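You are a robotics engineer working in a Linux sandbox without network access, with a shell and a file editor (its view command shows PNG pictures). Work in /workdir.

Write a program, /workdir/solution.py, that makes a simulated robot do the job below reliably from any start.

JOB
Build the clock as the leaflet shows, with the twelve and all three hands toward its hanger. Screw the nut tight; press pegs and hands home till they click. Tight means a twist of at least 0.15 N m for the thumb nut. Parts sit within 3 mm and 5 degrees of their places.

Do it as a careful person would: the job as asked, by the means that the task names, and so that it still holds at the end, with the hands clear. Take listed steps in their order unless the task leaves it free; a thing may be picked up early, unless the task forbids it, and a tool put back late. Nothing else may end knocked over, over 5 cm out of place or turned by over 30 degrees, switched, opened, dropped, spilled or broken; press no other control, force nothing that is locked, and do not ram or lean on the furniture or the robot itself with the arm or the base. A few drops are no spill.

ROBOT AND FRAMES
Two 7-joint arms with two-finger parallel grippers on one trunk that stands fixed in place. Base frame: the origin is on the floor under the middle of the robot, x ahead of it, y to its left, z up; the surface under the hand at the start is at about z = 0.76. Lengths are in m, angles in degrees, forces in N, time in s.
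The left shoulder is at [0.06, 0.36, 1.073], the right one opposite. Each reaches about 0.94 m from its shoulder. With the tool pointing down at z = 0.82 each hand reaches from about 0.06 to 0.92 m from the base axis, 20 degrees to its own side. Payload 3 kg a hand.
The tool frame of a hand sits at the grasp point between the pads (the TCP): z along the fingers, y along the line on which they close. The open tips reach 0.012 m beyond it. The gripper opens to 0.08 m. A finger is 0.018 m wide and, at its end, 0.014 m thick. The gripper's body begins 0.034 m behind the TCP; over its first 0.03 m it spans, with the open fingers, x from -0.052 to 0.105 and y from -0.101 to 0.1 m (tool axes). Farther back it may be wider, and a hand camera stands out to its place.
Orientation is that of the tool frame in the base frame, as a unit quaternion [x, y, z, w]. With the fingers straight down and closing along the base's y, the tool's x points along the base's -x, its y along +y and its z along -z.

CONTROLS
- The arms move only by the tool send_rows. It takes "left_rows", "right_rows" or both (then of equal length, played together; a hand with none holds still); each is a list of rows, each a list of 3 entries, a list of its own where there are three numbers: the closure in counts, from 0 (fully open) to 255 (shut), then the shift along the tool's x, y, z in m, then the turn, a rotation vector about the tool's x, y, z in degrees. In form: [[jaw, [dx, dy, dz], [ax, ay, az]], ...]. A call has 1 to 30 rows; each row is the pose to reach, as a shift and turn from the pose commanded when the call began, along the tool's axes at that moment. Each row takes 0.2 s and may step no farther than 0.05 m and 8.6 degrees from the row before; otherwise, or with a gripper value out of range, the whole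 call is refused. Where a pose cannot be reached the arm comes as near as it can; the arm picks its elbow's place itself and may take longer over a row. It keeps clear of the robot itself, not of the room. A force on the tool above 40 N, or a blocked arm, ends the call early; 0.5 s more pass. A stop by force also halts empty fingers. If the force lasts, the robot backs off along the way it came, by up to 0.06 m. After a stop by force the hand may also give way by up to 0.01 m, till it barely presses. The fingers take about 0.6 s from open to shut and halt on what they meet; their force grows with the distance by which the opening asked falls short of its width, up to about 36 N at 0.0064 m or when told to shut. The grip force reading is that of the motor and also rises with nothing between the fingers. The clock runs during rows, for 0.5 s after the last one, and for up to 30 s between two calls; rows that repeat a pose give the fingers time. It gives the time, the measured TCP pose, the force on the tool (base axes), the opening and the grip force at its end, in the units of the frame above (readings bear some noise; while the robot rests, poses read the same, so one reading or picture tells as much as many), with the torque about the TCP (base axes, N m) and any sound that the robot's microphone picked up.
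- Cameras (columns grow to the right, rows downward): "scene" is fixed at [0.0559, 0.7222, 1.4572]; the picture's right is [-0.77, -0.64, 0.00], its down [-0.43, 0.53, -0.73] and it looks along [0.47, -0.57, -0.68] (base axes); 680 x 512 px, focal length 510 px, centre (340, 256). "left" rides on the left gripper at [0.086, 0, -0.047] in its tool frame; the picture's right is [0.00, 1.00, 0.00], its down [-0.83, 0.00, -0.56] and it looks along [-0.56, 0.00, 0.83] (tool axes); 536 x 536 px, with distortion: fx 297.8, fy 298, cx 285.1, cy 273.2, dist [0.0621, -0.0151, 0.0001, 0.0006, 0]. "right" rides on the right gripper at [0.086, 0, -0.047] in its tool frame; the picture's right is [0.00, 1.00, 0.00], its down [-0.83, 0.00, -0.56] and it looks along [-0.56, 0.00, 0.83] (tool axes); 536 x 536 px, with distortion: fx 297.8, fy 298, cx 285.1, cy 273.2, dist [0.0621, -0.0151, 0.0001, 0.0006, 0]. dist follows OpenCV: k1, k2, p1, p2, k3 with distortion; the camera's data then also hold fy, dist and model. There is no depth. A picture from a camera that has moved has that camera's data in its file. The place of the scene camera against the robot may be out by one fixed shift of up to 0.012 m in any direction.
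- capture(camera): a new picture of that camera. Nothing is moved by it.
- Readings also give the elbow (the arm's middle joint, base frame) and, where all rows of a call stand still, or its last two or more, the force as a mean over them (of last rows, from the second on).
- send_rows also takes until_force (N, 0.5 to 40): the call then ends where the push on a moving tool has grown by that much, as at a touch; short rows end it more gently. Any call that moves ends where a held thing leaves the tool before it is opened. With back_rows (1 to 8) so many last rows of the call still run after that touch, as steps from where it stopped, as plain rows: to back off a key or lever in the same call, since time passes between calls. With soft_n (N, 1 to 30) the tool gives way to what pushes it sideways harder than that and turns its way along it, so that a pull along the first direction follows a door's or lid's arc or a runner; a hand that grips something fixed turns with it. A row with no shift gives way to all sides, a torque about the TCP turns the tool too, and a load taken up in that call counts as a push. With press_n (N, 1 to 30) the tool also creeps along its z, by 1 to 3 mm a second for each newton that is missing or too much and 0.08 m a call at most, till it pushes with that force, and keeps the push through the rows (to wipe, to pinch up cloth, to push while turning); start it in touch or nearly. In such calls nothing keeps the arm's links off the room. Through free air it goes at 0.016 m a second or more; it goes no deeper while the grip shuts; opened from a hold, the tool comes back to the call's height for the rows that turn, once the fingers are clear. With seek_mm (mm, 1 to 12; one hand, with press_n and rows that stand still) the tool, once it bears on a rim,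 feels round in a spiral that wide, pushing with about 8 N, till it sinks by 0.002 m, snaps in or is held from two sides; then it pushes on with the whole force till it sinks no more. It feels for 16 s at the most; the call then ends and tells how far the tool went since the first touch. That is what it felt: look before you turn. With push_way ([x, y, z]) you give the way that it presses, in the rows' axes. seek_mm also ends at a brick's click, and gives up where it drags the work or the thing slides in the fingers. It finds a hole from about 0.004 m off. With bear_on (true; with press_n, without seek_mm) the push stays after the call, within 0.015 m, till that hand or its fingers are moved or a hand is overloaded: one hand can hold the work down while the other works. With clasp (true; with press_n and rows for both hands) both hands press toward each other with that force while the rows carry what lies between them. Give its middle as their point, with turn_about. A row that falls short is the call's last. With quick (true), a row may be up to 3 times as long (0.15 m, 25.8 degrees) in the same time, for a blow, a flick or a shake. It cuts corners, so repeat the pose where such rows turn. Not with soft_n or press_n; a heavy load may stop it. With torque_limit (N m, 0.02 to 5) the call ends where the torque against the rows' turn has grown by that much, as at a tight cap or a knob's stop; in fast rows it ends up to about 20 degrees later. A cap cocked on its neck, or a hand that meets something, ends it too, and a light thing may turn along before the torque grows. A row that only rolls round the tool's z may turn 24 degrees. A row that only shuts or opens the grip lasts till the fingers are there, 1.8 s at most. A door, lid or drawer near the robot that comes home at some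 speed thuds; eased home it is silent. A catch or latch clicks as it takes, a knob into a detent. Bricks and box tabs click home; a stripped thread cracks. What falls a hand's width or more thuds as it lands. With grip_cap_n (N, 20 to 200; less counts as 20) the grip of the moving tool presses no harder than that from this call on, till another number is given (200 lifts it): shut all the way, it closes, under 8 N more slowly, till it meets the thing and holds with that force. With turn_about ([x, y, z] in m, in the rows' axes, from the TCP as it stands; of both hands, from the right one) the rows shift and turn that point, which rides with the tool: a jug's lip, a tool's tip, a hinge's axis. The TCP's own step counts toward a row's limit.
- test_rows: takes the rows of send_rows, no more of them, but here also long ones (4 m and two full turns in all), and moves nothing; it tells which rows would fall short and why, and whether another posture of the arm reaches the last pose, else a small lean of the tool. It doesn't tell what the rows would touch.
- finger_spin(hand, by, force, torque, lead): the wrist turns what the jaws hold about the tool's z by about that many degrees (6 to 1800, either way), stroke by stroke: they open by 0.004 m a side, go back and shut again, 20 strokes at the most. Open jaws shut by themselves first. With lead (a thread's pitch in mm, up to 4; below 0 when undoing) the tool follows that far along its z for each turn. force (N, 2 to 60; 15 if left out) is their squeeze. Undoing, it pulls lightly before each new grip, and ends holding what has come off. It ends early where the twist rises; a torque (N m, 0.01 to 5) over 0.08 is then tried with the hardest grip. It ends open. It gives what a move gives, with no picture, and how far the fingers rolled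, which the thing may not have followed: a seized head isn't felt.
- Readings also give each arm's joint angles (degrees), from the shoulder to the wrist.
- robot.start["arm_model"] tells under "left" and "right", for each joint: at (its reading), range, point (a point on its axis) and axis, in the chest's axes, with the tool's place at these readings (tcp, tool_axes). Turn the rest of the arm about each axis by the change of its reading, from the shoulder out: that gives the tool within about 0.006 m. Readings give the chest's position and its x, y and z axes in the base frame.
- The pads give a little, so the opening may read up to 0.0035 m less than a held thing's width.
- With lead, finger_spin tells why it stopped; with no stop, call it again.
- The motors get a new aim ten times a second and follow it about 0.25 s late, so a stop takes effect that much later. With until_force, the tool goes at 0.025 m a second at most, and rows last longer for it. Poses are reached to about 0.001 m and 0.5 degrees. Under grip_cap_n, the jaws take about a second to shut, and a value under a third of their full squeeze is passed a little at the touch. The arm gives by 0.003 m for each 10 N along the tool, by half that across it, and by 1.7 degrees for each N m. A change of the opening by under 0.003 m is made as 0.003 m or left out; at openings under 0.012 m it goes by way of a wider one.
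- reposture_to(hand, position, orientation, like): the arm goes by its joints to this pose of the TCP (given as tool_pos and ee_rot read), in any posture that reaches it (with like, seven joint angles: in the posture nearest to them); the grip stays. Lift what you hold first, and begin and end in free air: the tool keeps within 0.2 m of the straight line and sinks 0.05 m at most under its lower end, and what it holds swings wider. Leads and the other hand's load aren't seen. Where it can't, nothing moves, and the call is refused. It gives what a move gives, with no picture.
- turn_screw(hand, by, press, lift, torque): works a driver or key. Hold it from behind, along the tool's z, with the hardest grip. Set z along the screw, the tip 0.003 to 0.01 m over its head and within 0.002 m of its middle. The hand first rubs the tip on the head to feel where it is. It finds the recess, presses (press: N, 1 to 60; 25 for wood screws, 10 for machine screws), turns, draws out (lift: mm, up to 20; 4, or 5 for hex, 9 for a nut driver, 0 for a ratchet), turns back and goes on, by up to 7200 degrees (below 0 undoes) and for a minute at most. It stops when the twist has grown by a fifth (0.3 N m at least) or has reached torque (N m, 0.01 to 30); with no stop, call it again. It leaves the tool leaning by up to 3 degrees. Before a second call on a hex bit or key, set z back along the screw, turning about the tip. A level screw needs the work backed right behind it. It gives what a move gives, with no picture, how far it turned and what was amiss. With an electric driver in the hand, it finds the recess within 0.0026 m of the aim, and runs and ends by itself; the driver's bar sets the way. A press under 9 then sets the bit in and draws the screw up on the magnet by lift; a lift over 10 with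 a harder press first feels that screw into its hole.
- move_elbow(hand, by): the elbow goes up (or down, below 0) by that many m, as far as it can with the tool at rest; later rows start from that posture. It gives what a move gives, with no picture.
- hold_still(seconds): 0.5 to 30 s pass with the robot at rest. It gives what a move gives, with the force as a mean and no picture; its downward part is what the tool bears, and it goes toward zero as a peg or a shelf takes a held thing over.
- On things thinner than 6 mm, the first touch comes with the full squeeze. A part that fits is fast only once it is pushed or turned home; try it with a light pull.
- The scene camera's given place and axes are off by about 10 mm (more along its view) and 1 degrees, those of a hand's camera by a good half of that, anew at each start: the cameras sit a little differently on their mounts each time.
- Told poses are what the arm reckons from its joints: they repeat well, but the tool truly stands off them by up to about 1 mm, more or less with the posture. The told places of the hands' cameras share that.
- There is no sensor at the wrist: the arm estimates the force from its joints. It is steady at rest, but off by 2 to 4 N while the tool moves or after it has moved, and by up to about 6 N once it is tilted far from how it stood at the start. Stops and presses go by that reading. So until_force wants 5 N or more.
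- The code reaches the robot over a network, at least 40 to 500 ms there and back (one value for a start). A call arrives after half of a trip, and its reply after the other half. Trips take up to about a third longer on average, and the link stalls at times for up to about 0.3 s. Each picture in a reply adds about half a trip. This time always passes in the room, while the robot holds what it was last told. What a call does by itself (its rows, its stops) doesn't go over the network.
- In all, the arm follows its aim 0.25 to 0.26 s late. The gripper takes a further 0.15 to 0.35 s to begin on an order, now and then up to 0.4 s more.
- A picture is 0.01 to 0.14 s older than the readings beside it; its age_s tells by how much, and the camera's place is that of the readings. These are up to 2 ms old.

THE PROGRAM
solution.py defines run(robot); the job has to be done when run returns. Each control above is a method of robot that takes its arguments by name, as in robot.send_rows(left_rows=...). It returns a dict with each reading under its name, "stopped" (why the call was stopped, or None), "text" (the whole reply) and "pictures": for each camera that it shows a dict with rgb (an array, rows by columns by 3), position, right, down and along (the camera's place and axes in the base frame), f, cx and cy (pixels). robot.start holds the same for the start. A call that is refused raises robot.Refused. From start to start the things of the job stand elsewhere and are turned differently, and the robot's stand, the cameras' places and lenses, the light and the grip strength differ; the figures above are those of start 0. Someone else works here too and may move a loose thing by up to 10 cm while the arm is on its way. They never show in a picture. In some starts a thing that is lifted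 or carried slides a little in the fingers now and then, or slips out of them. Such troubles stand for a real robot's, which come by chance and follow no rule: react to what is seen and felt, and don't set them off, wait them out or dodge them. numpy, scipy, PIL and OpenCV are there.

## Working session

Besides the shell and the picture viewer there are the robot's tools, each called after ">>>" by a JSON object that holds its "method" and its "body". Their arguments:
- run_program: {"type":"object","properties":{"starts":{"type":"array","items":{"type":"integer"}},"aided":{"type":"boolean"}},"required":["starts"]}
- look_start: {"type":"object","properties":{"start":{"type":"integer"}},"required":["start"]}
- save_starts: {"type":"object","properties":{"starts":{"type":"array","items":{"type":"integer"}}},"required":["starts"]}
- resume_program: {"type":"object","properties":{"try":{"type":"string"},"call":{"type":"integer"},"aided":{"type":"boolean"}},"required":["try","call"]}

Start 0 reads:
time: 0.0
left_tool_pos: [0.6297, 0.1421, 1.0506]
left_ee_rot: [0.0, 1.0, 0.0, 0.0]
left_force: [0.0, 0.0, 0.0]
left_ft_torque: [0.0, 0.0, 0.0]
left_finger_gap: 0.0799
left_grasp_force: 0.0
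left_joint angles: [16.9, 11.6, 4.3, 106.6, -1.0, 61.8, 21.5]
left_elbow: [0.1961, 0.3121, 1.3661]
right_tool_pos: [0.5613, -0.3918, 1.0203]
right_ee_rot: [-0.001, 1.0, 0.0, 0.0]
right_force: [0.0, 0.0, 0.0]
right_ft_torque: [0.0, 0.0, 0.0]
right_finger_gap: 0.0799
right_grasp_force: 0.1
right_joint angles: [-4.6, -4.2, 0.9, 131.5, 0.1, 52.7, -3.8]
right_elbow: [0.119, -0.363, 1.3939]
chest position: [0.0, -0.0001, 1.0732]
chest axes: [[1.0, -0.0002, 0.0], [0.0002, 1.0, 0.0], [0.0, 0.0, 1.0]]
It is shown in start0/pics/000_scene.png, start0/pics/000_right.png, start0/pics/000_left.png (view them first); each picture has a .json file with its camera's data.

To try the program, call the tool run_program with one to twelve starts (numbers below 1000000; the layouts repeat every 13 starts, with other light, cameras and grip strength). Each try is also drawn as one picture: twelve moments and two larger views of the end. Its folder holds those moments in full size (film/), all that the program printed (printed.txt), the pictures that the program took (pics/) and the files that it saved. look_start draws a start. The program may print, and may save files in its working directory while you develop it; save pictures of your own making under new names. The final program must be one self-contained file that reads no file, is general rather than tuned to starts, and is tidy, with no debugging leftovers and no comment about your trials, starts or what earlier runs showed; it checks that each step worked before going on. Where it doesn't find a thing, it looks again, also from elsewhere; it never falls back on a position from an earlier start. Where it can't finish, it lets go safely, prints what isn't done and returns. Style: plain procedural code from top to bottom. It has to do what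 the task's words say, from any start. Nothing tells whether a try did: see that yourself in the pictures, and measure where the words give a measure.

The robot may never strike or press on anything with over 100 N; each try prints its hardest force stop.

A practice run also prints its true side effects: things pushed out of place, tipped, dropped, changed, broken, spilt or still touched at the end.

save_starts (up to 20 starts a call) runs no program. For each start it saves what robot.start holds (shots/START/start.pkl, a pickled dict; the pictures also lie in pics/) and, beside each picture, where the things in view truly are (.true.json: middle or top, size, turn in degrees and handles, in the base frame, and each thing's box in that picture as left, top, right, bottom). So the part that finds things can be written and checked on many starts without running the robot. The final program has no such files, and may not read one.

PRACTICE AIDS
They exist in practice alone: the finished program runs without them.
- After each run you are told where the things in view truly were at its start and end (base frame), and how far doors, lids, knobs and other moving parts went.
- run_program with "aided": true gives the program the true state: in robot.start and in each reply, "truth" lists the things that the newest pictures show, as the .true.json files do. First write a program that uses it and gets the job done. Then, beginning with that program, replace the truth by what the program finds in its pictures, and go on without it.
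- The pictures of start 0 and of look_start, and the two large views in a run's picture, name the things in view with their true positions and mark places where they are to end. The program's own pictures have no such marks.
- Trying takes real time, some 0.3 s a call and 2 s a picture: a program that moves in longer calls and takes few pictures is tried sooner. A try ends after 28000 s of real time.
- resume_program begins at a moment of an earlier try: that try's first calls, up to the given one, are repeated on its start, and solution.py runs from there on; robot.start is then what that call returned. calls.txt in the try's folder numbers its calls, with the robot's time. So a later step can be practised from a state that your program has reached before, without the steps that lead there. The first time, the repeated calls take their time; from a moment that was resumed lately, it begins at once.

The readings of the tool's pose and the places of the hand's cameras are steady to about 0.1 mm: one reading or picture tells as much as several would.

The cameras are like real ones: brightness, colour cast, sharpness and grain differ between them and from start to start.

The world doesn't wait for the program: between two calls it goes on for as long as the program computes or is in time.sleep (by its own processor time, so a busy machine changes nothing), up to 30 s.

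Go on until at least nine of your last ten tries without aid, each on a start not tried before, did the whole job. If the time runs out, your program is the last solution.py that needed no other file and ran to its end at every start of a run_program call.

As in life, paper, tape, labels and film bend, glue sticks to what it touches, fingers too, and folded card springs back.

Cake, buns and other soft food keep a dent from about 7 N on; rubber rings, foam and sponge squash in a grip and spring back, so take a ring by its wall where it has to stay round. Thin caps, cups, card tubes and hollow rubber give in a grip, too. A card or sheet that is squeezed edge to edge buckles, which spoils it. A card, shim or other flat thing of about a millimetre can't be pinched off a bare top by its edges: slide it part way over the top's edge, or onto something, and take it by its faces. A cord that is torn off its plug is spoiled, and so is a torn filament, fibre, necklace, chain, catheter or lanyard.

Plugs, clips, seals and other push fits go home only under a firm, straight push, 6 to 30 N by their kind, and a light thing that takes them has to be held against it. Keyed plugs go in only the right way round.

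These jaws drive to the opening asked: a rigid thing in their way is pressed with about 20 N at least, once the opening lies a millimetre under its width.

```bash
cd /workdir; ls -laR . | head -50; cat start0/pics/*.json
```

```text
.:
total 16
drwxr-xr-x  4 agent agent 4096 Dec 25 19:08 .
drwxr-xr-x 22 root  root  4096 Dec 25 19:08 ..
drwxr-xr-x  2 agent agent 4096 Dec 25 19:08 pics
drwxr-xr-x  3 agent agent 4096 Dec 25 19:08 start0

./pics:
total 8
drwxr-xr-x 2 agent agent 4096 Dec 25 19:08 .
drwxr-xr-x 4 agent agent 4096 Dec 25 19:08 ..

./start0:
total 12
drwxr-xr-x 3 agent agent 4096 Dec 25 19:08 .
drwxr-xr-x 4 agent agent 4096 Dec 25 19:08 ..
drwxr-xr-x 2 agent agent 4096 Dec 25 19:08 pics

./start0/pics:
total 1368
drwxr-xr-x 2 agent agent   4096 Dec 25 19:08 .
drwxr-xr-x 3 agent agent   4096 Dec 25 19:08 ..
-rw-r--r-- 1 agent agent    272 Jan  1  1970 000_left.json
-rw-r--r-- 1 agent agent 449025 Jan  1  1970 000_left.png
-rw-r--r-- 1 agent agent    275 Jan  1  1970 000_right.json
-rw-r--r-- 1 agent agent 390662 Jan  1  1970 000_right.png
-rw-r--r-- 1 agent agent    198 Jan  1  1970 000_scene.json
-rw-r--r-- 1 agent agent 534374 Jan  1  1970 000_scene.png
{"position": [0.5434, 0.1424, 1.0988], "right": [0.0016, 1.0, -0.0011], "down": [0.8272, -0.0007, 0.562], "along": [0.562, -0.0018, -0.8272], "f": 297.8, "cx": 285.1, "cy": 273.2, "fy": 298.0, "dist": [0.0621, -0.0151, 0.0001, 0.0006, 0], "model": "radial", "age_s": 0.04}{"position": [0.475, -0.3923, 1.0657], "right": [-0.0005, 1.0, -0.0003], "down": [0.8272, 0.0006, 0.5619], "along": [0.5619, -0.0001, -0.8272], "f": 297.8, "cx": 285.1, "cy": 273.2, "fy": 298.0, "dist": [0.0621, -0.0151, 0.0001, 0.0006, 0], "model": "radial", "age_s": 0.024}{"position": [0.0559, 0.7222, 1.4572], "right": [-0.7721, -0.6355, 0.0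], "down": [-0.4328, 0.5258, -0.7323], "along": [0.4653, -0.5654, -0.681], "f": 509.5, "cx": 340.0, "cy": 256.0, "age_s": 0.047}
```

View /workdir/start0/pics/000_scene.png

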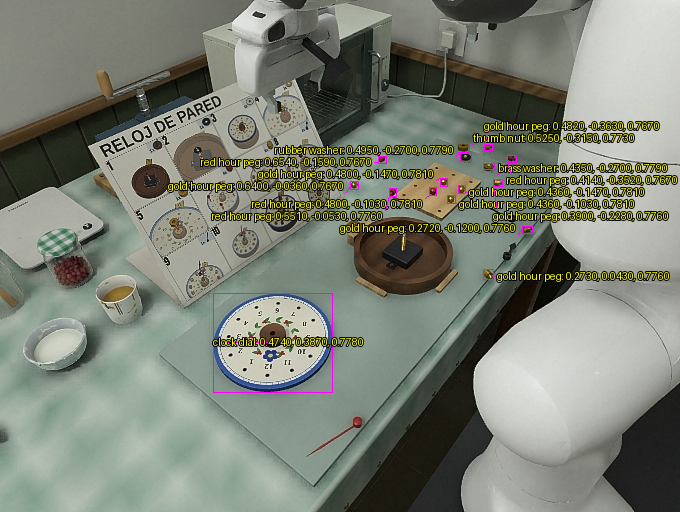

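View /workdir/start0/pics/000_right.png

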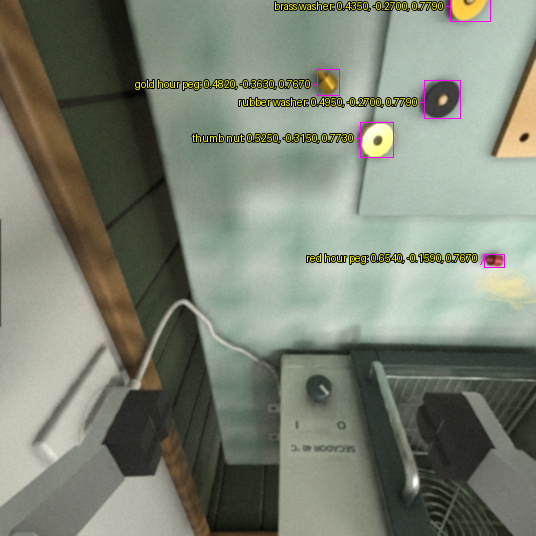

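View /workdir/start0/pics/000_left.png

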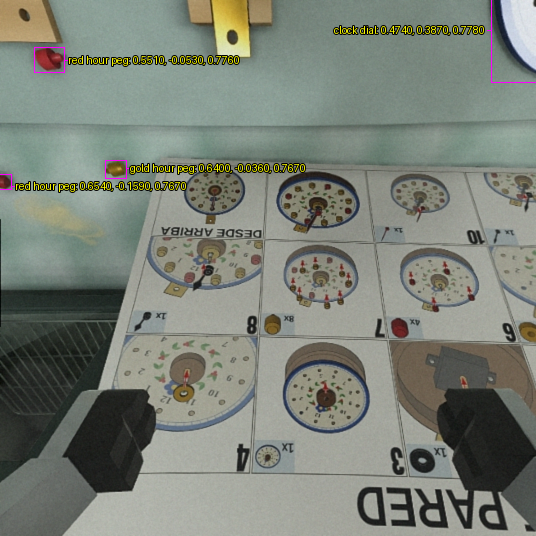

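>>> {"method": "save_starts", "body": {"starts": [0,1,2,3,4,5,6,7,8,9,10,11,12]}}

```text
shots/0: start.pkl, pics/000_scene.true.json, pics/000_right.true.json, pics/000_left.true.json
shots/1: start.pkl, pics/000_scene.true.json, pics/000_right.true.json, pics/000_left.true.json
shots/2: start.pkl, pics/000_scene.true.json, pics/000_right.true.json, pics/000_left.true.json
shots/3: start.pkl, pics/000_scene.true.json, pics/000_right.true.json, pics/000_left.true.json
shots/4: start.pkl, pics/000_scene.true.json, pics/000_right.true.json, pics/000_left.true.json
shots/5: start.pkl, pics/000_scene.true.json, pics/000_right.true.json, pics/000_left.true.json
shots/6: start.pkl, pics/000_scene.true.json, pics/000_right.true.json, pics/000_left.true.json
shots/7: start.pkl, pics/000_scene.true.json, pics/000_right.true.json, pics/000_left.true.json
shots/8: start.pkl, pics/000_scene.true.json, pics/000_right.true.json, pics/000_left.true.json
shots/9: start.pkl, pics/000_scene.true.json, pics/000_right.true.json, pics/000_left.true.json
shots/10: start.pkl, pics/000_scene.true.json, pics/000_right.true.json, pics/000_left.true.json
shots/11: start.pkl, pics/000_scene.true.json, pics/000_right.true.json, pics/000_left.true.json
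shots/12: start.pkl, pics/000_scene.true.json, pics/000_right.true.json, pics/000_left.true.json
```

```bash
cd /workdir; ls -R shots | head -30; cat shots/0/pics/*scene*.true.json; nproc; free -g; python -V; pip list 2>/dev/null
```

```text
shots:
0
1
10
11
12
2
3
4
5
6
7
8
9

shots/0:
pics
start.pkl

shots/0/pics:
000_left.json
000_left.png
000_left.true.json
000_right.json
000_right.png
000_right.true.json
000_scene.json
000_scene.png
000_scene.true.json

{"time_s": 0.0, "things": [{"name": "rubber washer", "centre": [0.495, -0.27, 0.779], "size": [0.026, 0.026, 0.003], "yaw": -90.0, "tilt": 0, "foot_top_z": [0.778, 0.781], "box": [460, 153, 471, 161]}, {"name": "clock dial", "centre": [0.474, 0.387, 0.778], "size": [0.19, 0.19, 0.018], "yaw": 38.0, "tilt": 0, "foot_top_z": [0.769, 0.787], "box": [213, 293, 332, 392]}, {"name": "brass washer", "centre": [0.435, -0.27, 0.779], "size": [0.024, 0.024, 0.002], "yaw": -90.0, "tilt": 0, "foot_top_z": [0.778, 0.78], "box": [483, 163, 494, 169]}, {"name": "thumb nut", "centre": [0.525, -0.315, 0.773], "size": [0.027, 0.027, 0.009], "yaw": -42.0, "tilt": 0, "foot_top_z": [0.769, 0.778], "box": [457, 143, 469, 152]}, {"name": "gold hour peg", "centre": [0.273, 0.043, 0.776], "size": [0.014, 0.014, 0.019], "yaw": 66.0, "tilt": 90, "foot_top_z": [0.769, 0.783], "box": [483, 269, 493, 279]}, {"name": "gold hour peg", "centre": [0.64, -0.036, 0.767], "size": [0.014, 0.014, 0.019], "yaw": 102.0, "tilt": 90, "foot_top_z": [0.76, 0.774], "box": [350, 181, 358, 189]}, {"name": "red hour peg", "centre": [0.48, -0.103, 0.781], "size": [0.014, 0.014, 0.019], "yaw": -90.0, "tilt": 0, "foot_top_z": [0.771, 0.79], "box": [429, 187, 436, 195]}, {"name": "gold hour peg", "centre": [0.436, -0.147, 0.781], "size": [0.014, 0.014, 0.019], "yaw":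 -90.0, "tilt": 0, "foot_top_z": [0.771, 0.79], "box": [458, 185, 465, 193]}, {"name": "gold hour peg", "centre": [0.482, -0.363, 0.767], "size": [0.014, 0.014, 0.019], "yaw": 45.0, "tilt": 90, "foot_top_z": [0.76, 0.774], "box": [484, 144, 492, 150]}, {"name": "red hour peg", "centre": [0.414, -0.352, 0.767], "size": [0.014, 0.014, 0.019], "yaw": 88.0, "tilt": 90, "foot_top_z": [0.759, 0.775], "box": [507, 155, 516, 162]}, {"name": "gold hour peg", "centre": [0.48, -0.147, 0.781], "size": [0.014, 0.014, 0.019], "yaw": -90.0, "tilt": 0, "foot_top_z": [0.771, 0.79], "box": [440, 178, 447, 186]}, {"name": "gold hour peg", "centre": [0.436, -0.103, 0.781], "size": [0.014, 0.014, 0.019], "yaw": -90.0, "tilt": 0, "foot_top_z": [0.771, 0.79], "box": [447, 195, 455, 203]}, {"name": "red hour peg", "centre": [0.654, -0.159, 0.767], "size": [0.014, 0.014, 0.019], "yaw": 81.0, "tilt": 90, "foot_top_z": [0.76, 0.774], "box": [378, 156, 386, 163]}, {"name": "gold hour peg", "centre": [0.39, -0.228, 0.776], "size": [0.014, 0.014, 0.019], "yaw": 107.0, "tilt": 90, "foot_top_z": [0.769, 0.783], "box": [493, 179, 502, 186]}, {"name": "gold hour peg", "centre": [0.272, -0.12, 0.776], "size": [0.014, 0.014, 0.019], "yaw": 137.0, "tilt": 90, "foot_top_z": [0.769, 0.783], "box": [522, 226, 532, 233]}, {"name": "red hour peg", "centre": [0.551, -0.053, 0.776], "size": [0.014, 0.014, 0.019], "yaw": -2.0, "tilt": 90, "foot_top_z": [0.769, 0.783], "box": [389, 188, 396, 196]}]}2
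               total        used        free      shared  buff/cache   available
Mem:               3           0           3           0           0           3
Swap:              0           0           0
Python 3.13.15
```

```bash
cd /workdir; python -c "
import pickle,json,numpy as np
s=pickle.load(open('shots/0/start.pkl','rb'))
for k,v in s.items():
    if k=='pictures':
        for c,p in v.items(): print(c,{a:(b if a!='rgb' else b.shape) for a,b in p.items()})
    else: print(k,':',v)
import scipy,cv2,PIL
print(np.__version__,scipy.__version__,cv2.__version__,PIL.__version__)
"
python - <<'E'
import cv2,numpy as np
ims=[cv2.imread(f'/workdir/shots/{i}/pics/000_scene.png') for i in range(13)]
cv2.imwrite('/tmp/a.png',np.vstack([np.hstack(ims[0:2]),np.hstack(ims[2:4]),np.hstack(ims[4:6])]))
cv2.imwrite('/tmp/b.png',np.vstack([np.hstack(ims[6:8]),np.hstack(ims[8:10]),np.hstack(ims[10:12])]))
E
```

```text
stopped : None
text : time: 0.0
left_tool_pos: [0.6297, 0.1421, 1.0506]
left_ee_rot: [0.0, 1.0, 0.0, 0.0]
left_force: [0.0, 0.0, 0.0]
left_ft_torque: [0.0, 0.0, 0.0]
left_finger_gap: 0.0799
left_grasp_force: 0.0
left_joint angles: [16.9, 11.6, 4.3, 106.6, -1.0, 61.8, 21.5]
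left_elbow: [0.1961, 0.3121, 1.3661]
right_tool_pos: [0.5613, -0.3918, 1.0203]
right_ee_rot: [-0.001, 1.0, 0.0, 0.0]
right_force: [0.0, 0.0, 0.0]
right_ft_torque: [0.0, 0.0, 0.0]
right_finger_gap: 0.0799
right_grasp_force: 0.1
right_joint angles: [-4.6, -4.2, 0.9, 131.5, 0.1, 52.7, -3.8]
right_elbow: [0.119, -0.363, 1.3939]
chest position: [0.0, -0.0001, 1.0732]
chest axes: [[1.0, -0.0002, 0.0], [0.0002, 1.0, 0.0], [0.0, 0.0, 1.0]]
time : 0.0
left_tool_pos : [0.6297, 0.1421, 1.0506]
left_ee_rot : [0.0, 1.0, 0.0, 0.0]
left_force : [0.0, 0.0, 0.0]
left_ft_torque : [0.0, 0.0, 0.0]
left_finger_gap : 0.0799
left_grasp_force : 0.0
left_joint angles : [16.9, 11.6, 4.3, 106.6, -1.0, 61.8, 21.5]
left_elbow : [0.1961, 0.3121, 1.3661]
right_tool_pos : [0.5613, -0.3918, 1.0203]
right_ee_rot : [-0.001, 1.0, 0.0, 0.0]
right_force : [0.0, 0.0, 0.0]
right_ft_torque : [0.0, 0.0, 0.0]
right_finger_gap : 0.0799
right_grasp_force : 0.1
right_joint angles : [-4.6, -4.2, 0.9, 131.5, 0.1, 52.7, -3.8]
right_elbow : [0.119, -0.363, 1.3939]
chest position : [0.0, -0.0001, 1.0732]
chest axes : [[1.0, -0.0002, 0.0], [0.0002, 1.0, 0.0], [0.0, 0.0, 1.0]]
scene {'position': array([0.0559, 0.7222, 1.4572]), 'right': array([-0.7721, -0.6355,  0.    ]), 'down': array([-0.4328,  0.5258, -0.7323]), 'along': array([ 0.4653, -0.5654, -0.681 ]), 'f': 509.5, 'cx': 340.0, 'cy': 256.0, 'age_s': 0.047, 'rgb': (512, 680, 3)}
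right {'position': array([ 0.475 , -0.3923,  1.0657]), 'right': array([-5.e-04,  1.e+00, -3.e-04]), 'down': array([8.272e-01, 6.000e-04, 5.619e-01]), 'along': array([ 5.619e-01, -1.000e-04, -8.272e-01]), 'f': 297.8, 'cx': 285.1, 'cy': 273.2, 'fy': 298.0, 'dist': array([ 0.0621, -0.0151,  0.0001,  0.0006,  0.    ]), 'model': 'radial', 'age_s': 0.024, 'rgb': (536, 536, 3)}
left {'position': array([0.5434, 0.1424, 1.0988]), 'right': array([ 0.0016,  1.    , -0.0011]), 'down': array([ 8.272e-01, -7.000e-04,  5.620e-01]), 'along': array([ 0.562 , -0.0018, -0.8272]), 'f': 297.8, 'cx': 285.1, 'cy': 273.2, 'fy': 298.0, 'dist': array([ 0.0621, -0.0151,  0.0001,  0.0006,  0.    ]), 'model': 'radial', 'age_s': 0.04, 'rgb': (536, 536, 3)}
arm_model : {'left': {'at': [16.87, 11.6, 4.32, 106.6, -0.97, 61.8, 21.54], 'range': [[-164.0, 164.0], [-99.0, 99.0], [-164.0, 164.0], [6.0, 174.0], [-164.0, 164.0], [-33.0, 179.0], [-209.0, 119.0]], 'point': [[0.06, 0.36, 0.0], [0.06, 0.36, 0.0], [0.1208, 0.3416, 0.3095], [0.1961, 0.3122, 0.293], [0.5477, 0.1748, 0.1845], [0.5477, 0.1748, 0.1845], [0.6296, 0.1424, 0.0776]], 'axis': [[0.0, 0.0, -1.0], [0.2902, 0.957, 0.0], [-0.1924, 0.0584, -0.9796], [0.36, 0.9328, -0.0151], [-0.8199, 0.3241, 0.472], [0.3675, 0.93, -0.0002], [-0.0006, 0.0005, 1.0]], 'slides': [False, False, False, False, False, False, False], 'tcp': [0.6297, 0.1423, -0.0224], 'tool_axes': [[-1.0, 0.0004, -0.0006], [0.0004, 1.0, -0.0005], [0.0006, -0.0005, -1.0]]}, 'right': {'at': [-4.56, -4.24, 0.92, 131.55, 0.12, 52.67, -3.8], 'range': [[-164.0, 164.0], [-99.0, 99.0], [-164.0, 164.0], [6.0, 174.0], [-164.0, 164.0], [-33.0, 179.0], [-209.0, 119.0]], 'point': [[0.06, -0.36, 0.0], [0.06, -0.36, 0.0], [0.0367, -0.3581, 0.3151], [0.1188, -0.3634, 0.3212], [0.4735, -0.3861, 0.1541], [0.4735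, -0.3861, 0.1541], [0.5614, -0.3918, 0.0472]], 'axis': [[0.0, 0.0, 1.0], [0.0794, 0.9968, 0.0], [-0.0737, 0.0059, 0.9973], [0.0635, 0.998, -0.0012], [0.7937, -0.0512, -0.6061], [0.0648, 0.9979, 0.0005], [0.0005, 0.0004, -1.0]], 'slides': [False, False, False, False, False, False, False], 'tcp': [0.5614, -0.3917, -0.0528], 'tool_axes': [[-1.0, -0.0016, -0.0005], [-0.0016, 1.0, 0.0004], [0.0005, 0.0004, -1.0]]}}
2.3.5 1.16.1 4.12.0 12.3.0
```

View /tmp/a.png

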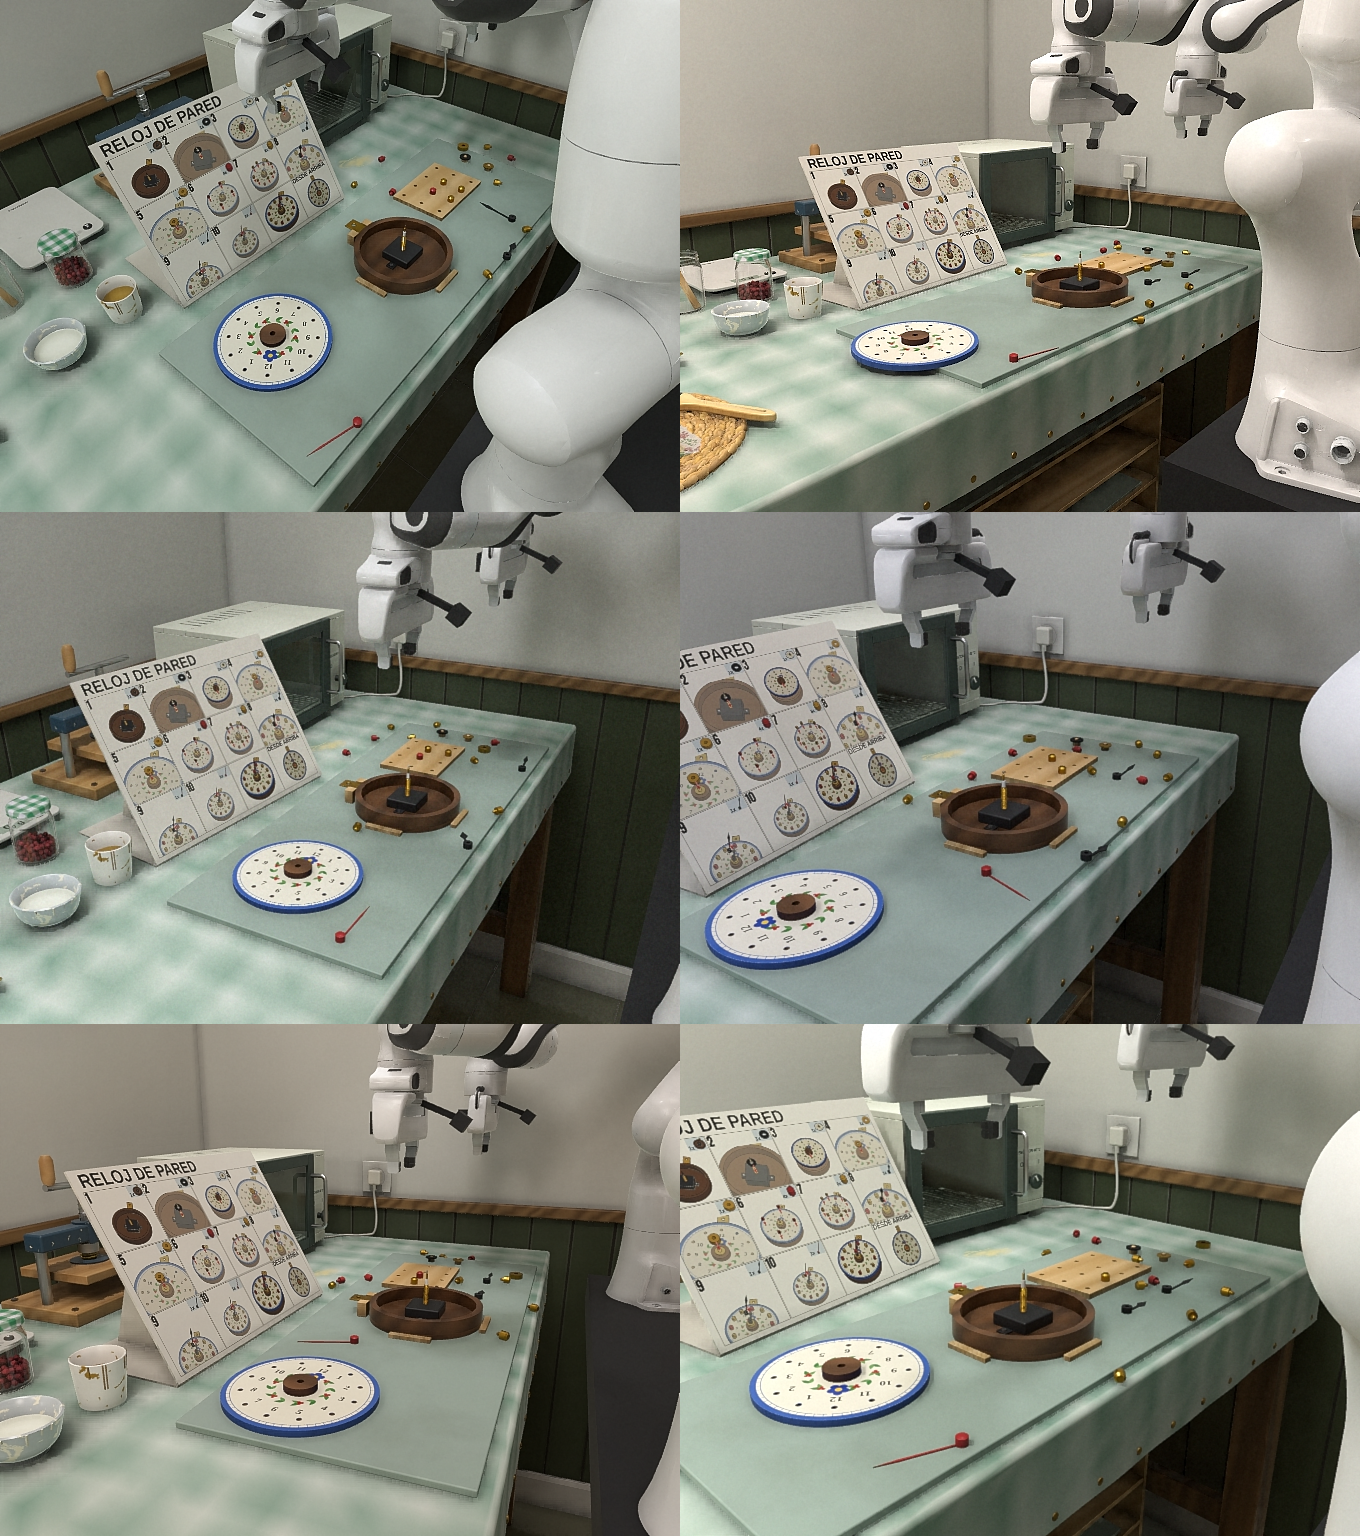

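View /tmp/b.png

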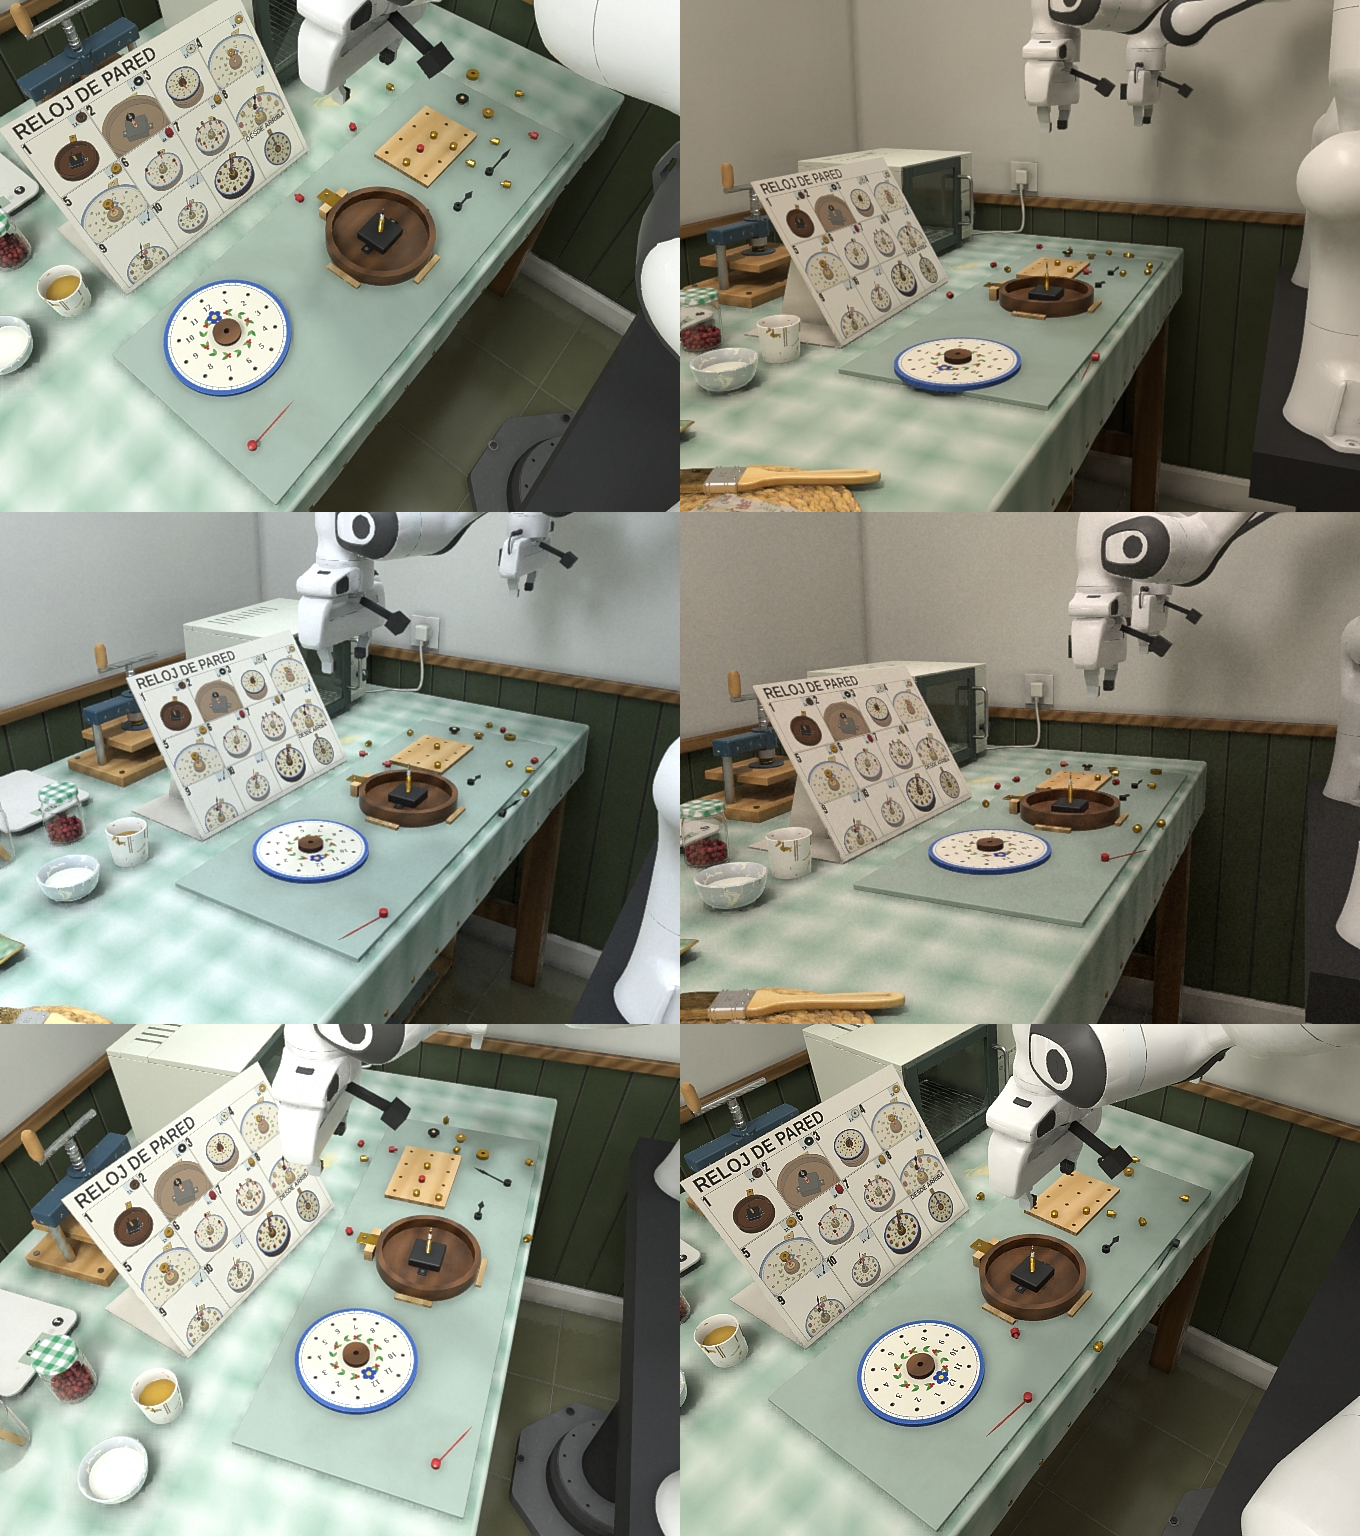

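```bash
cd /workdir; python - <<'E'
import json,pickle,numpy as np
for i in range(13):
    s=pickle.load(open(f'shots/{i}/start.pkl','rb'))
    print('==',i,s['left_tool_pos'],s['right_tool_pos'],s['chest position'], s['pictures']['scene']['position'], s['pictures']['left']['f'])
    seen={}
    for c in ['scene','left','right']:
        for t in json.load(open(f'shots/{i}/pics/000_{c}.true.json'))['things']:
            seen[(t['name'],tuple(t['centre']))]=t
    print('  '+'; '.join(f"{k[0].replace(' hour peg','').replace(' washer','W')} {k[1][0]:.3f},{k[1][1]:.3f},{k[1][2]:.3f} y{t['yaw']:.0f} t{t['tilt']}" for k,t in sorted(seen.items())))
E
```

```text
== 0 [0.6297, 0.1421, 1.0506] [0.5613, -0.3918, 1.0203] [0.0, -0.0001, 1.0732] [0.0559 0.7222 1.4572] 297.8
  brassW 0.435,-0.270,0.779 y-90 t0; clock dial 0.474,0.387,0.778 y38 t0; gold 0.272,-0.120,0.776 y137 t90; gold 0.273,0.043,0.776 y66 t90; gold 0.390,-0.228,0.776 y107 t90; gold 0.436,-0.147,0.781 y-90 t0; gold 0.436,-0.103,0.781 y-90 t0; gold 0.480,-0.147,0.781 y-90 t0; gold 0.482,-0.363,0.767 y45 t90; gold 0.640,-0.036,0.767 y102 t90; red 0.414,-0.352,0.767 y88 t90; red 0.480,-0.103,0.781 y-90 t0; red 0.551,-0.053,0.776 y-2 t90; red 0.654,-0.159,0.767 y81 t90; rubberW 0.495,-0.270,0.779 y-90 t0; thumb nut 0.525,-0.315,0.773 y-42 t0
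== 1 [0.5245, 0.1797, 1.0571] [0.5423, -0.2608, 1.0563] [0.0002, -0.0003, 1.0728] [-0.1691  1.1255  1.1548] 297.8
  brassW 0.585,-0.270,0.779 y-90 t0; clock dial 0.590,0.488,0.778 y-120 t0; gold 0.406,0.155,0.767 y138 t90; gold 0.423,-0.057,0.776 y-115 t90; gold 0.427,0.087,0.776 y70 t90; gold 0.558,-0.127,0.776 y151 t90; gold 0.582,-0.341,0.767 y20 t90; gold 0.630,-0.059,0.781 y-90 t0; gold 0.716,-0.250,0.776 y128 t90; gold 0.746,0.073,0.776 y64 t90; red 0.658,-0.025,0.776 y118 t90; red 0.724,-0.205,0.776 y179 t90; red 0.764,-0.323,0.767 y-14 t90; red 0.779,-0.101,0.767 y-39 t90; rubberW 0.645,-0.270,0.779 y-90 t0; thumb nut 0.551,-0.198,0.773 y178 t0
== 2 [0.5733, 0.1008, 1.057] [0.5397, -0.3231, 1.0835] [0.0001, 0.0, 1.073] [0.1167 1.091  1.3346] 297.8
  brassW 0.585,-0.320,0.779 y-90 t0; clock dial 0.621,0.331,0.778 y-178 t0; gold 0.424,-0.002,0.776 y144 t90; gold 0.530,-0.201,0.776 y52 t90; gold 0.586,-0.197,0.781 y-90 t0; gold 0.609,0.166,0.776 y12 t90; gold 0.630,-0.197,0.781 y-90 t0; gold 0.675,-0.370,0.776 y154 t90; gold 0.696,-0.264,0.776 y-69 t90; gold 0.775,-0.329,0.767 y66 t90; red 0.524,-0.321,0.776 y127 t90; red 0.630,-0.153,0.781 y-90 t0; red 0.773,-0.244,0.767 y35 t90; red 0.788,-0.137,0.767 y-8 t90; rubberW 0.645,-0.320,0.779 y-90 t0; thumb nut 0.535,-0.277,0.773 y80 t0
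== 3 [0.6398, 0.1327, 1.0453] [0.492, -0.2406, 1.0344] [0.0002, -0.0001, 1.0729] [0.064  0.8751 1.196 ] 297.8
  brassW 0.585,-0.270,0.779 y-90 t0; clock dial 0.639,0.420,0.778 y-19 t0; gold 0.422,0.019,0.776 y92 t90; gold 0.427,-0.174,0.776 y-105 t90; gold 0.484,-0.277,0.776 y95 t90; gold 0.537,-0.316,0.776 y116 t90; gold 0.548,-0.141,0.776 y-28 t90; gold 0.586,-0.103,0.781 y-90 t0; gold 0.630,-0.147,0.781 y-90 t0; gold 0.741,0.112,0.776 y-58 t90; red 0.460,-0.144,0.776 y141 t90; red 0.623,-0.226,0.776 y158 t90; red 0.713,-0.020,0.776 y-69 t90; red 0.716,-0.155,0.776 y-3 t90; rubberW 0.645,-0.270,0.779 y-90 t0; thumb nut 0.738,-0.249,0.773 y-29 t0
== 4 [0.482, -0.0569, 1.015] [0.4108, -0.4365, 1.0173] [-0.0002, -0.0001, 1.0731] [0.2352 0.8671 1.1092] 297.8
  brassW 0.435,-0.370,0.779 y-90 t0; clock dial 0.497,0.313,0.778 y174 t0; gold 0.260,-0.130,0.767 y154 t90; gold 0.292,0.045,0.776 y148 t90; gold 0.321,-0.258,0.776 y148 t90; gold 0.406,-0.218,0.776 y-141 t90; gold 0.480,-0.428,0.767 y-18 t90; gold 0.480,-0.159,0.781 y-90 t0; gold 0.531,-0.455,0.767 y93 t90; gold 0.636,-0.128,0.767 y177 t90; red 0.417,-0.435,0.767 y-111 t90; red 0.480,-0.203,0.781 y-90 t0; red 0.579,-0.173,0.776 y149 t90; red 0.633,-0.162,0.767 y-125 t90; rubberW 0.495,-0.370,0.779 y-90 t0; thumb nut 0.305,-0.304,0.773 y158 t0
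== 5 [0.5506, 0.2222, 1.0348] [0.6067, -0.2568, 1.0429] [-0.0001, 0.0, 1.073] [0.0354 0.6967 1.1372] 297.8
  brassW 0.585,-0.270,0.779 y-90 t0; clock dial 0.625,0.335,0.778 y50 t0; gold 0.411,0.114,0.767 y128 t90; gold 0.425,-0.075,0.776 y-42 t90; gold 0.431,-0.190,0.776 y14 t90; gold 0.537,-0.267,0.776 y-110 t90; gold 0.538,-0.129,0.776 y58 t90; gold 0.586,-0.103,0.781 y-90 t0; gold 0.610,-0.229,0.776 y17 t90; gold 0.759,-0.171,0.767 y-8 t90; red 0.534,-0.158,0.776 y-2 t90; red 0.722,-0.269,0.776 y7 t90; red 0.728,0.062,0.776 y55 t90; red 0.795,-0.303,0.767 y-58 t90; rubberW 0.645,-0.270,0.779 y-90 t0; thumb nut 0.588,-0.415,0.764 y-21 t0
== 6 [0.6142, 0.1102, 1.1017] [0.4881, -0.2881, 1.0707] [0.0001, 0.0, 1.0731] [0.2795 0.5911 1.6101] 297.8
  brassW 0.585,-0.270,0.779 y-90 t0; clock dial 0.638,0.389,0.778 y-101 t0; gold 0.467,-0.136,0.776 y-164 t90; gold 0.536,-0.215,0.776 y-175 t90; gold 0.542,-0.139,0.776 y168 t90; gold 0.568,-0.370,0.767 y20 t90; gold 0.586,-0.147,0.781 y-90 t0; gold 0.630,-0.147,0.781 y-90 t0; gold 0.630,-0.059,0.781 y-90 t0; gold 0.780,-0.216,0.767 y-3 t90; red 0.488,-0.276,0.776 y180 t90; red 0.630,-0.103,0.781 y-90 t0; red 0.729,0.124,0.776 y167 t90; red 0.771,-0.079,0.767 y145 t90; rubberW 0.645,-0.270,0.779 y-90 t0; thumb nut 0.674,-0.360,0.764 y114 t0
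== 7 [0.5609, 0.0955, 1.1081] [0.4819, -0.3055, 1.1001] [-0.0001, 0.0002, 1.0732] [0.1499 1.3246 1.1774] 297.8
  brassW 0.585,-0.270,0.779 y-90 t0; clock dial 0.591,0.441,0.778 y-7 t0; gold 0.428,-0.177,0.776 y151 t90; gold 0.437,-0.235,0.776 y95 t90; gold 0.477,-0.145,0.776 y177 t90; gold 0.566,-0.360,0.767 y142 t90; gold 0.586,-0.103,0.781 y-90 t0; gold 0.630,-0.147,0.781 y-90 t0; gold 0.658,-0.335,0.769 y-77 t180; gold 0.722,-0.075,0.776 y39 t90; red 0.553,-0.126,0.776 y104 t90; red 0.734,-0.317,0.776 y68 t90; red 0.769,0.119,0.767 y47 t90; red 0.783,-0.132,0.767 y172 t90; rubberW 0.645,-0.270,0.779 y-90 t0; thumb nut 0.506,-0.327,0.770 y106 t30
== 8 [0.6302, 0.2186, 1.0674] [0.5492, -0.3632, 1.0925] [0.0, -0.0, 1.0728] [0.0486 1.1338 1.3654] 297.8
  brassW 0.585,-0.270,0.779 y-90 t0; clock dial 0.625,0.335,0.778 y50 t0; gold 0.402,-0.066,0.767 y-176 t90; gold 0.424,-0.152,0.776 y37 t90; gold 0.472,-0.160,0.776 y132 t90; gold 0.586,-0.059,0.781 y-90 t0; gold 0.599,-0.366,0.767 y-126 t90; gold 0.630,-0.147,0.781 y-90 t0; gold 0.725,-0.206,0.776 y108 t90; gold 0.784,-0.115,0.767 y-178 t90; red 0.432,-0.203,0.776 y99 t90; red 0.559,-0.357,0.767 y100 t90; red 0.684,-0.023,0.776 y-179 t90; red 0.764,-0.062,0.767 y21 t90; rubberW 0.645,-0.270,0.779 y-90 t0; thumb nut 0.524,-0.305,0.773 y90 t0
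== 9 [0.4963, 0.1768, 1.016] [0.5063, -0.2434, 1.0569] [-0.0, -0.0001, 1.073] [0.203  1.2768 1.1464] 297.8
  brassW 0.585,-0.270,0.779 y-90 t0; clock dial 0.625,0.335,0.778 y50 t0; gold 0.406,0.078,0.767 y75 t90; gold 0.434,0.151,0.776 y90 t90; gold 0.470,-0.150,0.776 y168 t90; gold 0.569,-0.233,0.776 y-178 t90; gold 0.586,-0.147,0.781 y-90 t0; gold 0.657,-0.029,0.776 y-91 t90; gold 0.714,-0.193,0.776 y-85 t90; gold 0.736,0.105,0.776 y-67 t90; red 0.548,-0.151,0.776 y-130 t90; red 0.705,-0.281,0.776 y18 t90; red 0.769,-0.130,0.767 y-126 t90; red 0.785,-0.063,0.767 y105 t90; rubberW 0.645,-0.270,0.779 y-90 t0; thumb nut 0.488,-0.294,0.773 y88 t0
== 10 [0.66, 0.1485, 1.0564] [0.5259, -0.3057, 1.0267] [-0.0001, 0.0001, 1.0729] [0.4213 0.752  1.5362] 297.8
  brassW 0.535,-0.320,0.779 y-90 t0; clock dial 0.575,0.285,0.778 y50 t0; gold 0.359,-0.064,0.767 y-114 t90; gold 0.383,-0.279,0.776 y-29 t90; gold 0.534,-0.280,0.776 y87 t90; gold 0.536,-0.109,0.781 y-90 t0; gold 0.580,-0.197,0.781 y-90 t0; gold 0.580,-0.109,0.781 y-90 t0; gold 0.581,-0.390,0.769 y-93 t180; gold 0.715,-0.202,0.767 y22 t90; red 0.580,-0.153,0.781 y-90 t0; red 0.664,-0.239,0.776 y21 t90; red 0.674,0.024,0.776 y134 t90; red 0.739,-0.252,0.767 y86 t90; rubberW 0.595,-0.320,0.779 y-90 t0; thumb nut 0.480,-0.280,0.773 y-75 t0
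== 11 [0.5076, 0.1546, 1.0394] [0.4639, -0.2504, 1.0542] [0.0001, 0.0, 1.0731] [0.165  0.6969 1.5176] 297.8
  brassW 0.585,-0.270,0.779 y-90 t0; clock dial 0.597,0.353,0.778 y98 t0; gold 0.405,0.154,0.767 y178 t90; gold 0.452,-0.255,0.776 y101 t90; gold 0.487,-0.145,0.776 y45 t90; gold 0.546,-0.131,0.776 y114 t90; gold 0.586,-0.103,0.781 y-90 t0; gold 0.594,-0.318,0.776 y113 t90; gold 0.630,-0.059,0.781 y-90 t0; gold 0.794,-0.035,0.767 y-95 t90; red 0.521,0.216,0.776 y49 t90; red 0.718,-0.078,0.776 y85 t90; red 0.731,-0.361,0.767 y-36 t90; red 0.736,-0.125,0.776 y91 t90; rubberW 0.645,-0.270,0.779 y-90 t0; thumb nut 0.646,-0.316,0.773 y-69 t0
== 12 [0.5343, 0.0293, 1.0448] [0.5178, -0.4564, 1.0307] [-0.0001, 0.0, 1.0731] [0.1681 0.8809 1.1778] 297.8
  brassW 0.485,-0.370,0.779 y-90 t0; clock dial 0.552,0.344,0.778 y-79 t0; gold 0.328,-0.283,0.776 y93 t90; gold 0.486,-0.247,0.781 y-90 t0; gold 0.486,-0.203,0.781 y-90 t0; gold 0.486,-0.159,0.781 y-90 t0; gold 0.514,-0.463,0.767 y-178 t90; gold 0.530,-0.159,0.781 y-90 t0; gold 0.606,-0.191,0.776 y-8 t90; gold 0.622,-0.413,0.776 y80 t90; red 0.346,0.032,0.776 y125 t90; red 0.379,-0.360,0.776 y111 t90; red 0.635,-0.105,0.776 y12 t90; red 0.703,-0.193,0.767 y112 t90; rubberW 0.545,-0.370,0.779 y-90 t0; thumb nut 0.594,-0.343,0.773 y160 t0
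```

```bash
cd /workdir; python - <<'E'
import cv2
im=cv2.imread('shots/6/pics/000_scene.png')
cv2.imwrite('/tmp/a.png',cv2.resize(im[0:300,0:330],None,fx=4,fy=4,interpolation=cv2.INTER_CUBIC))
E
```

```text
(no output)
```

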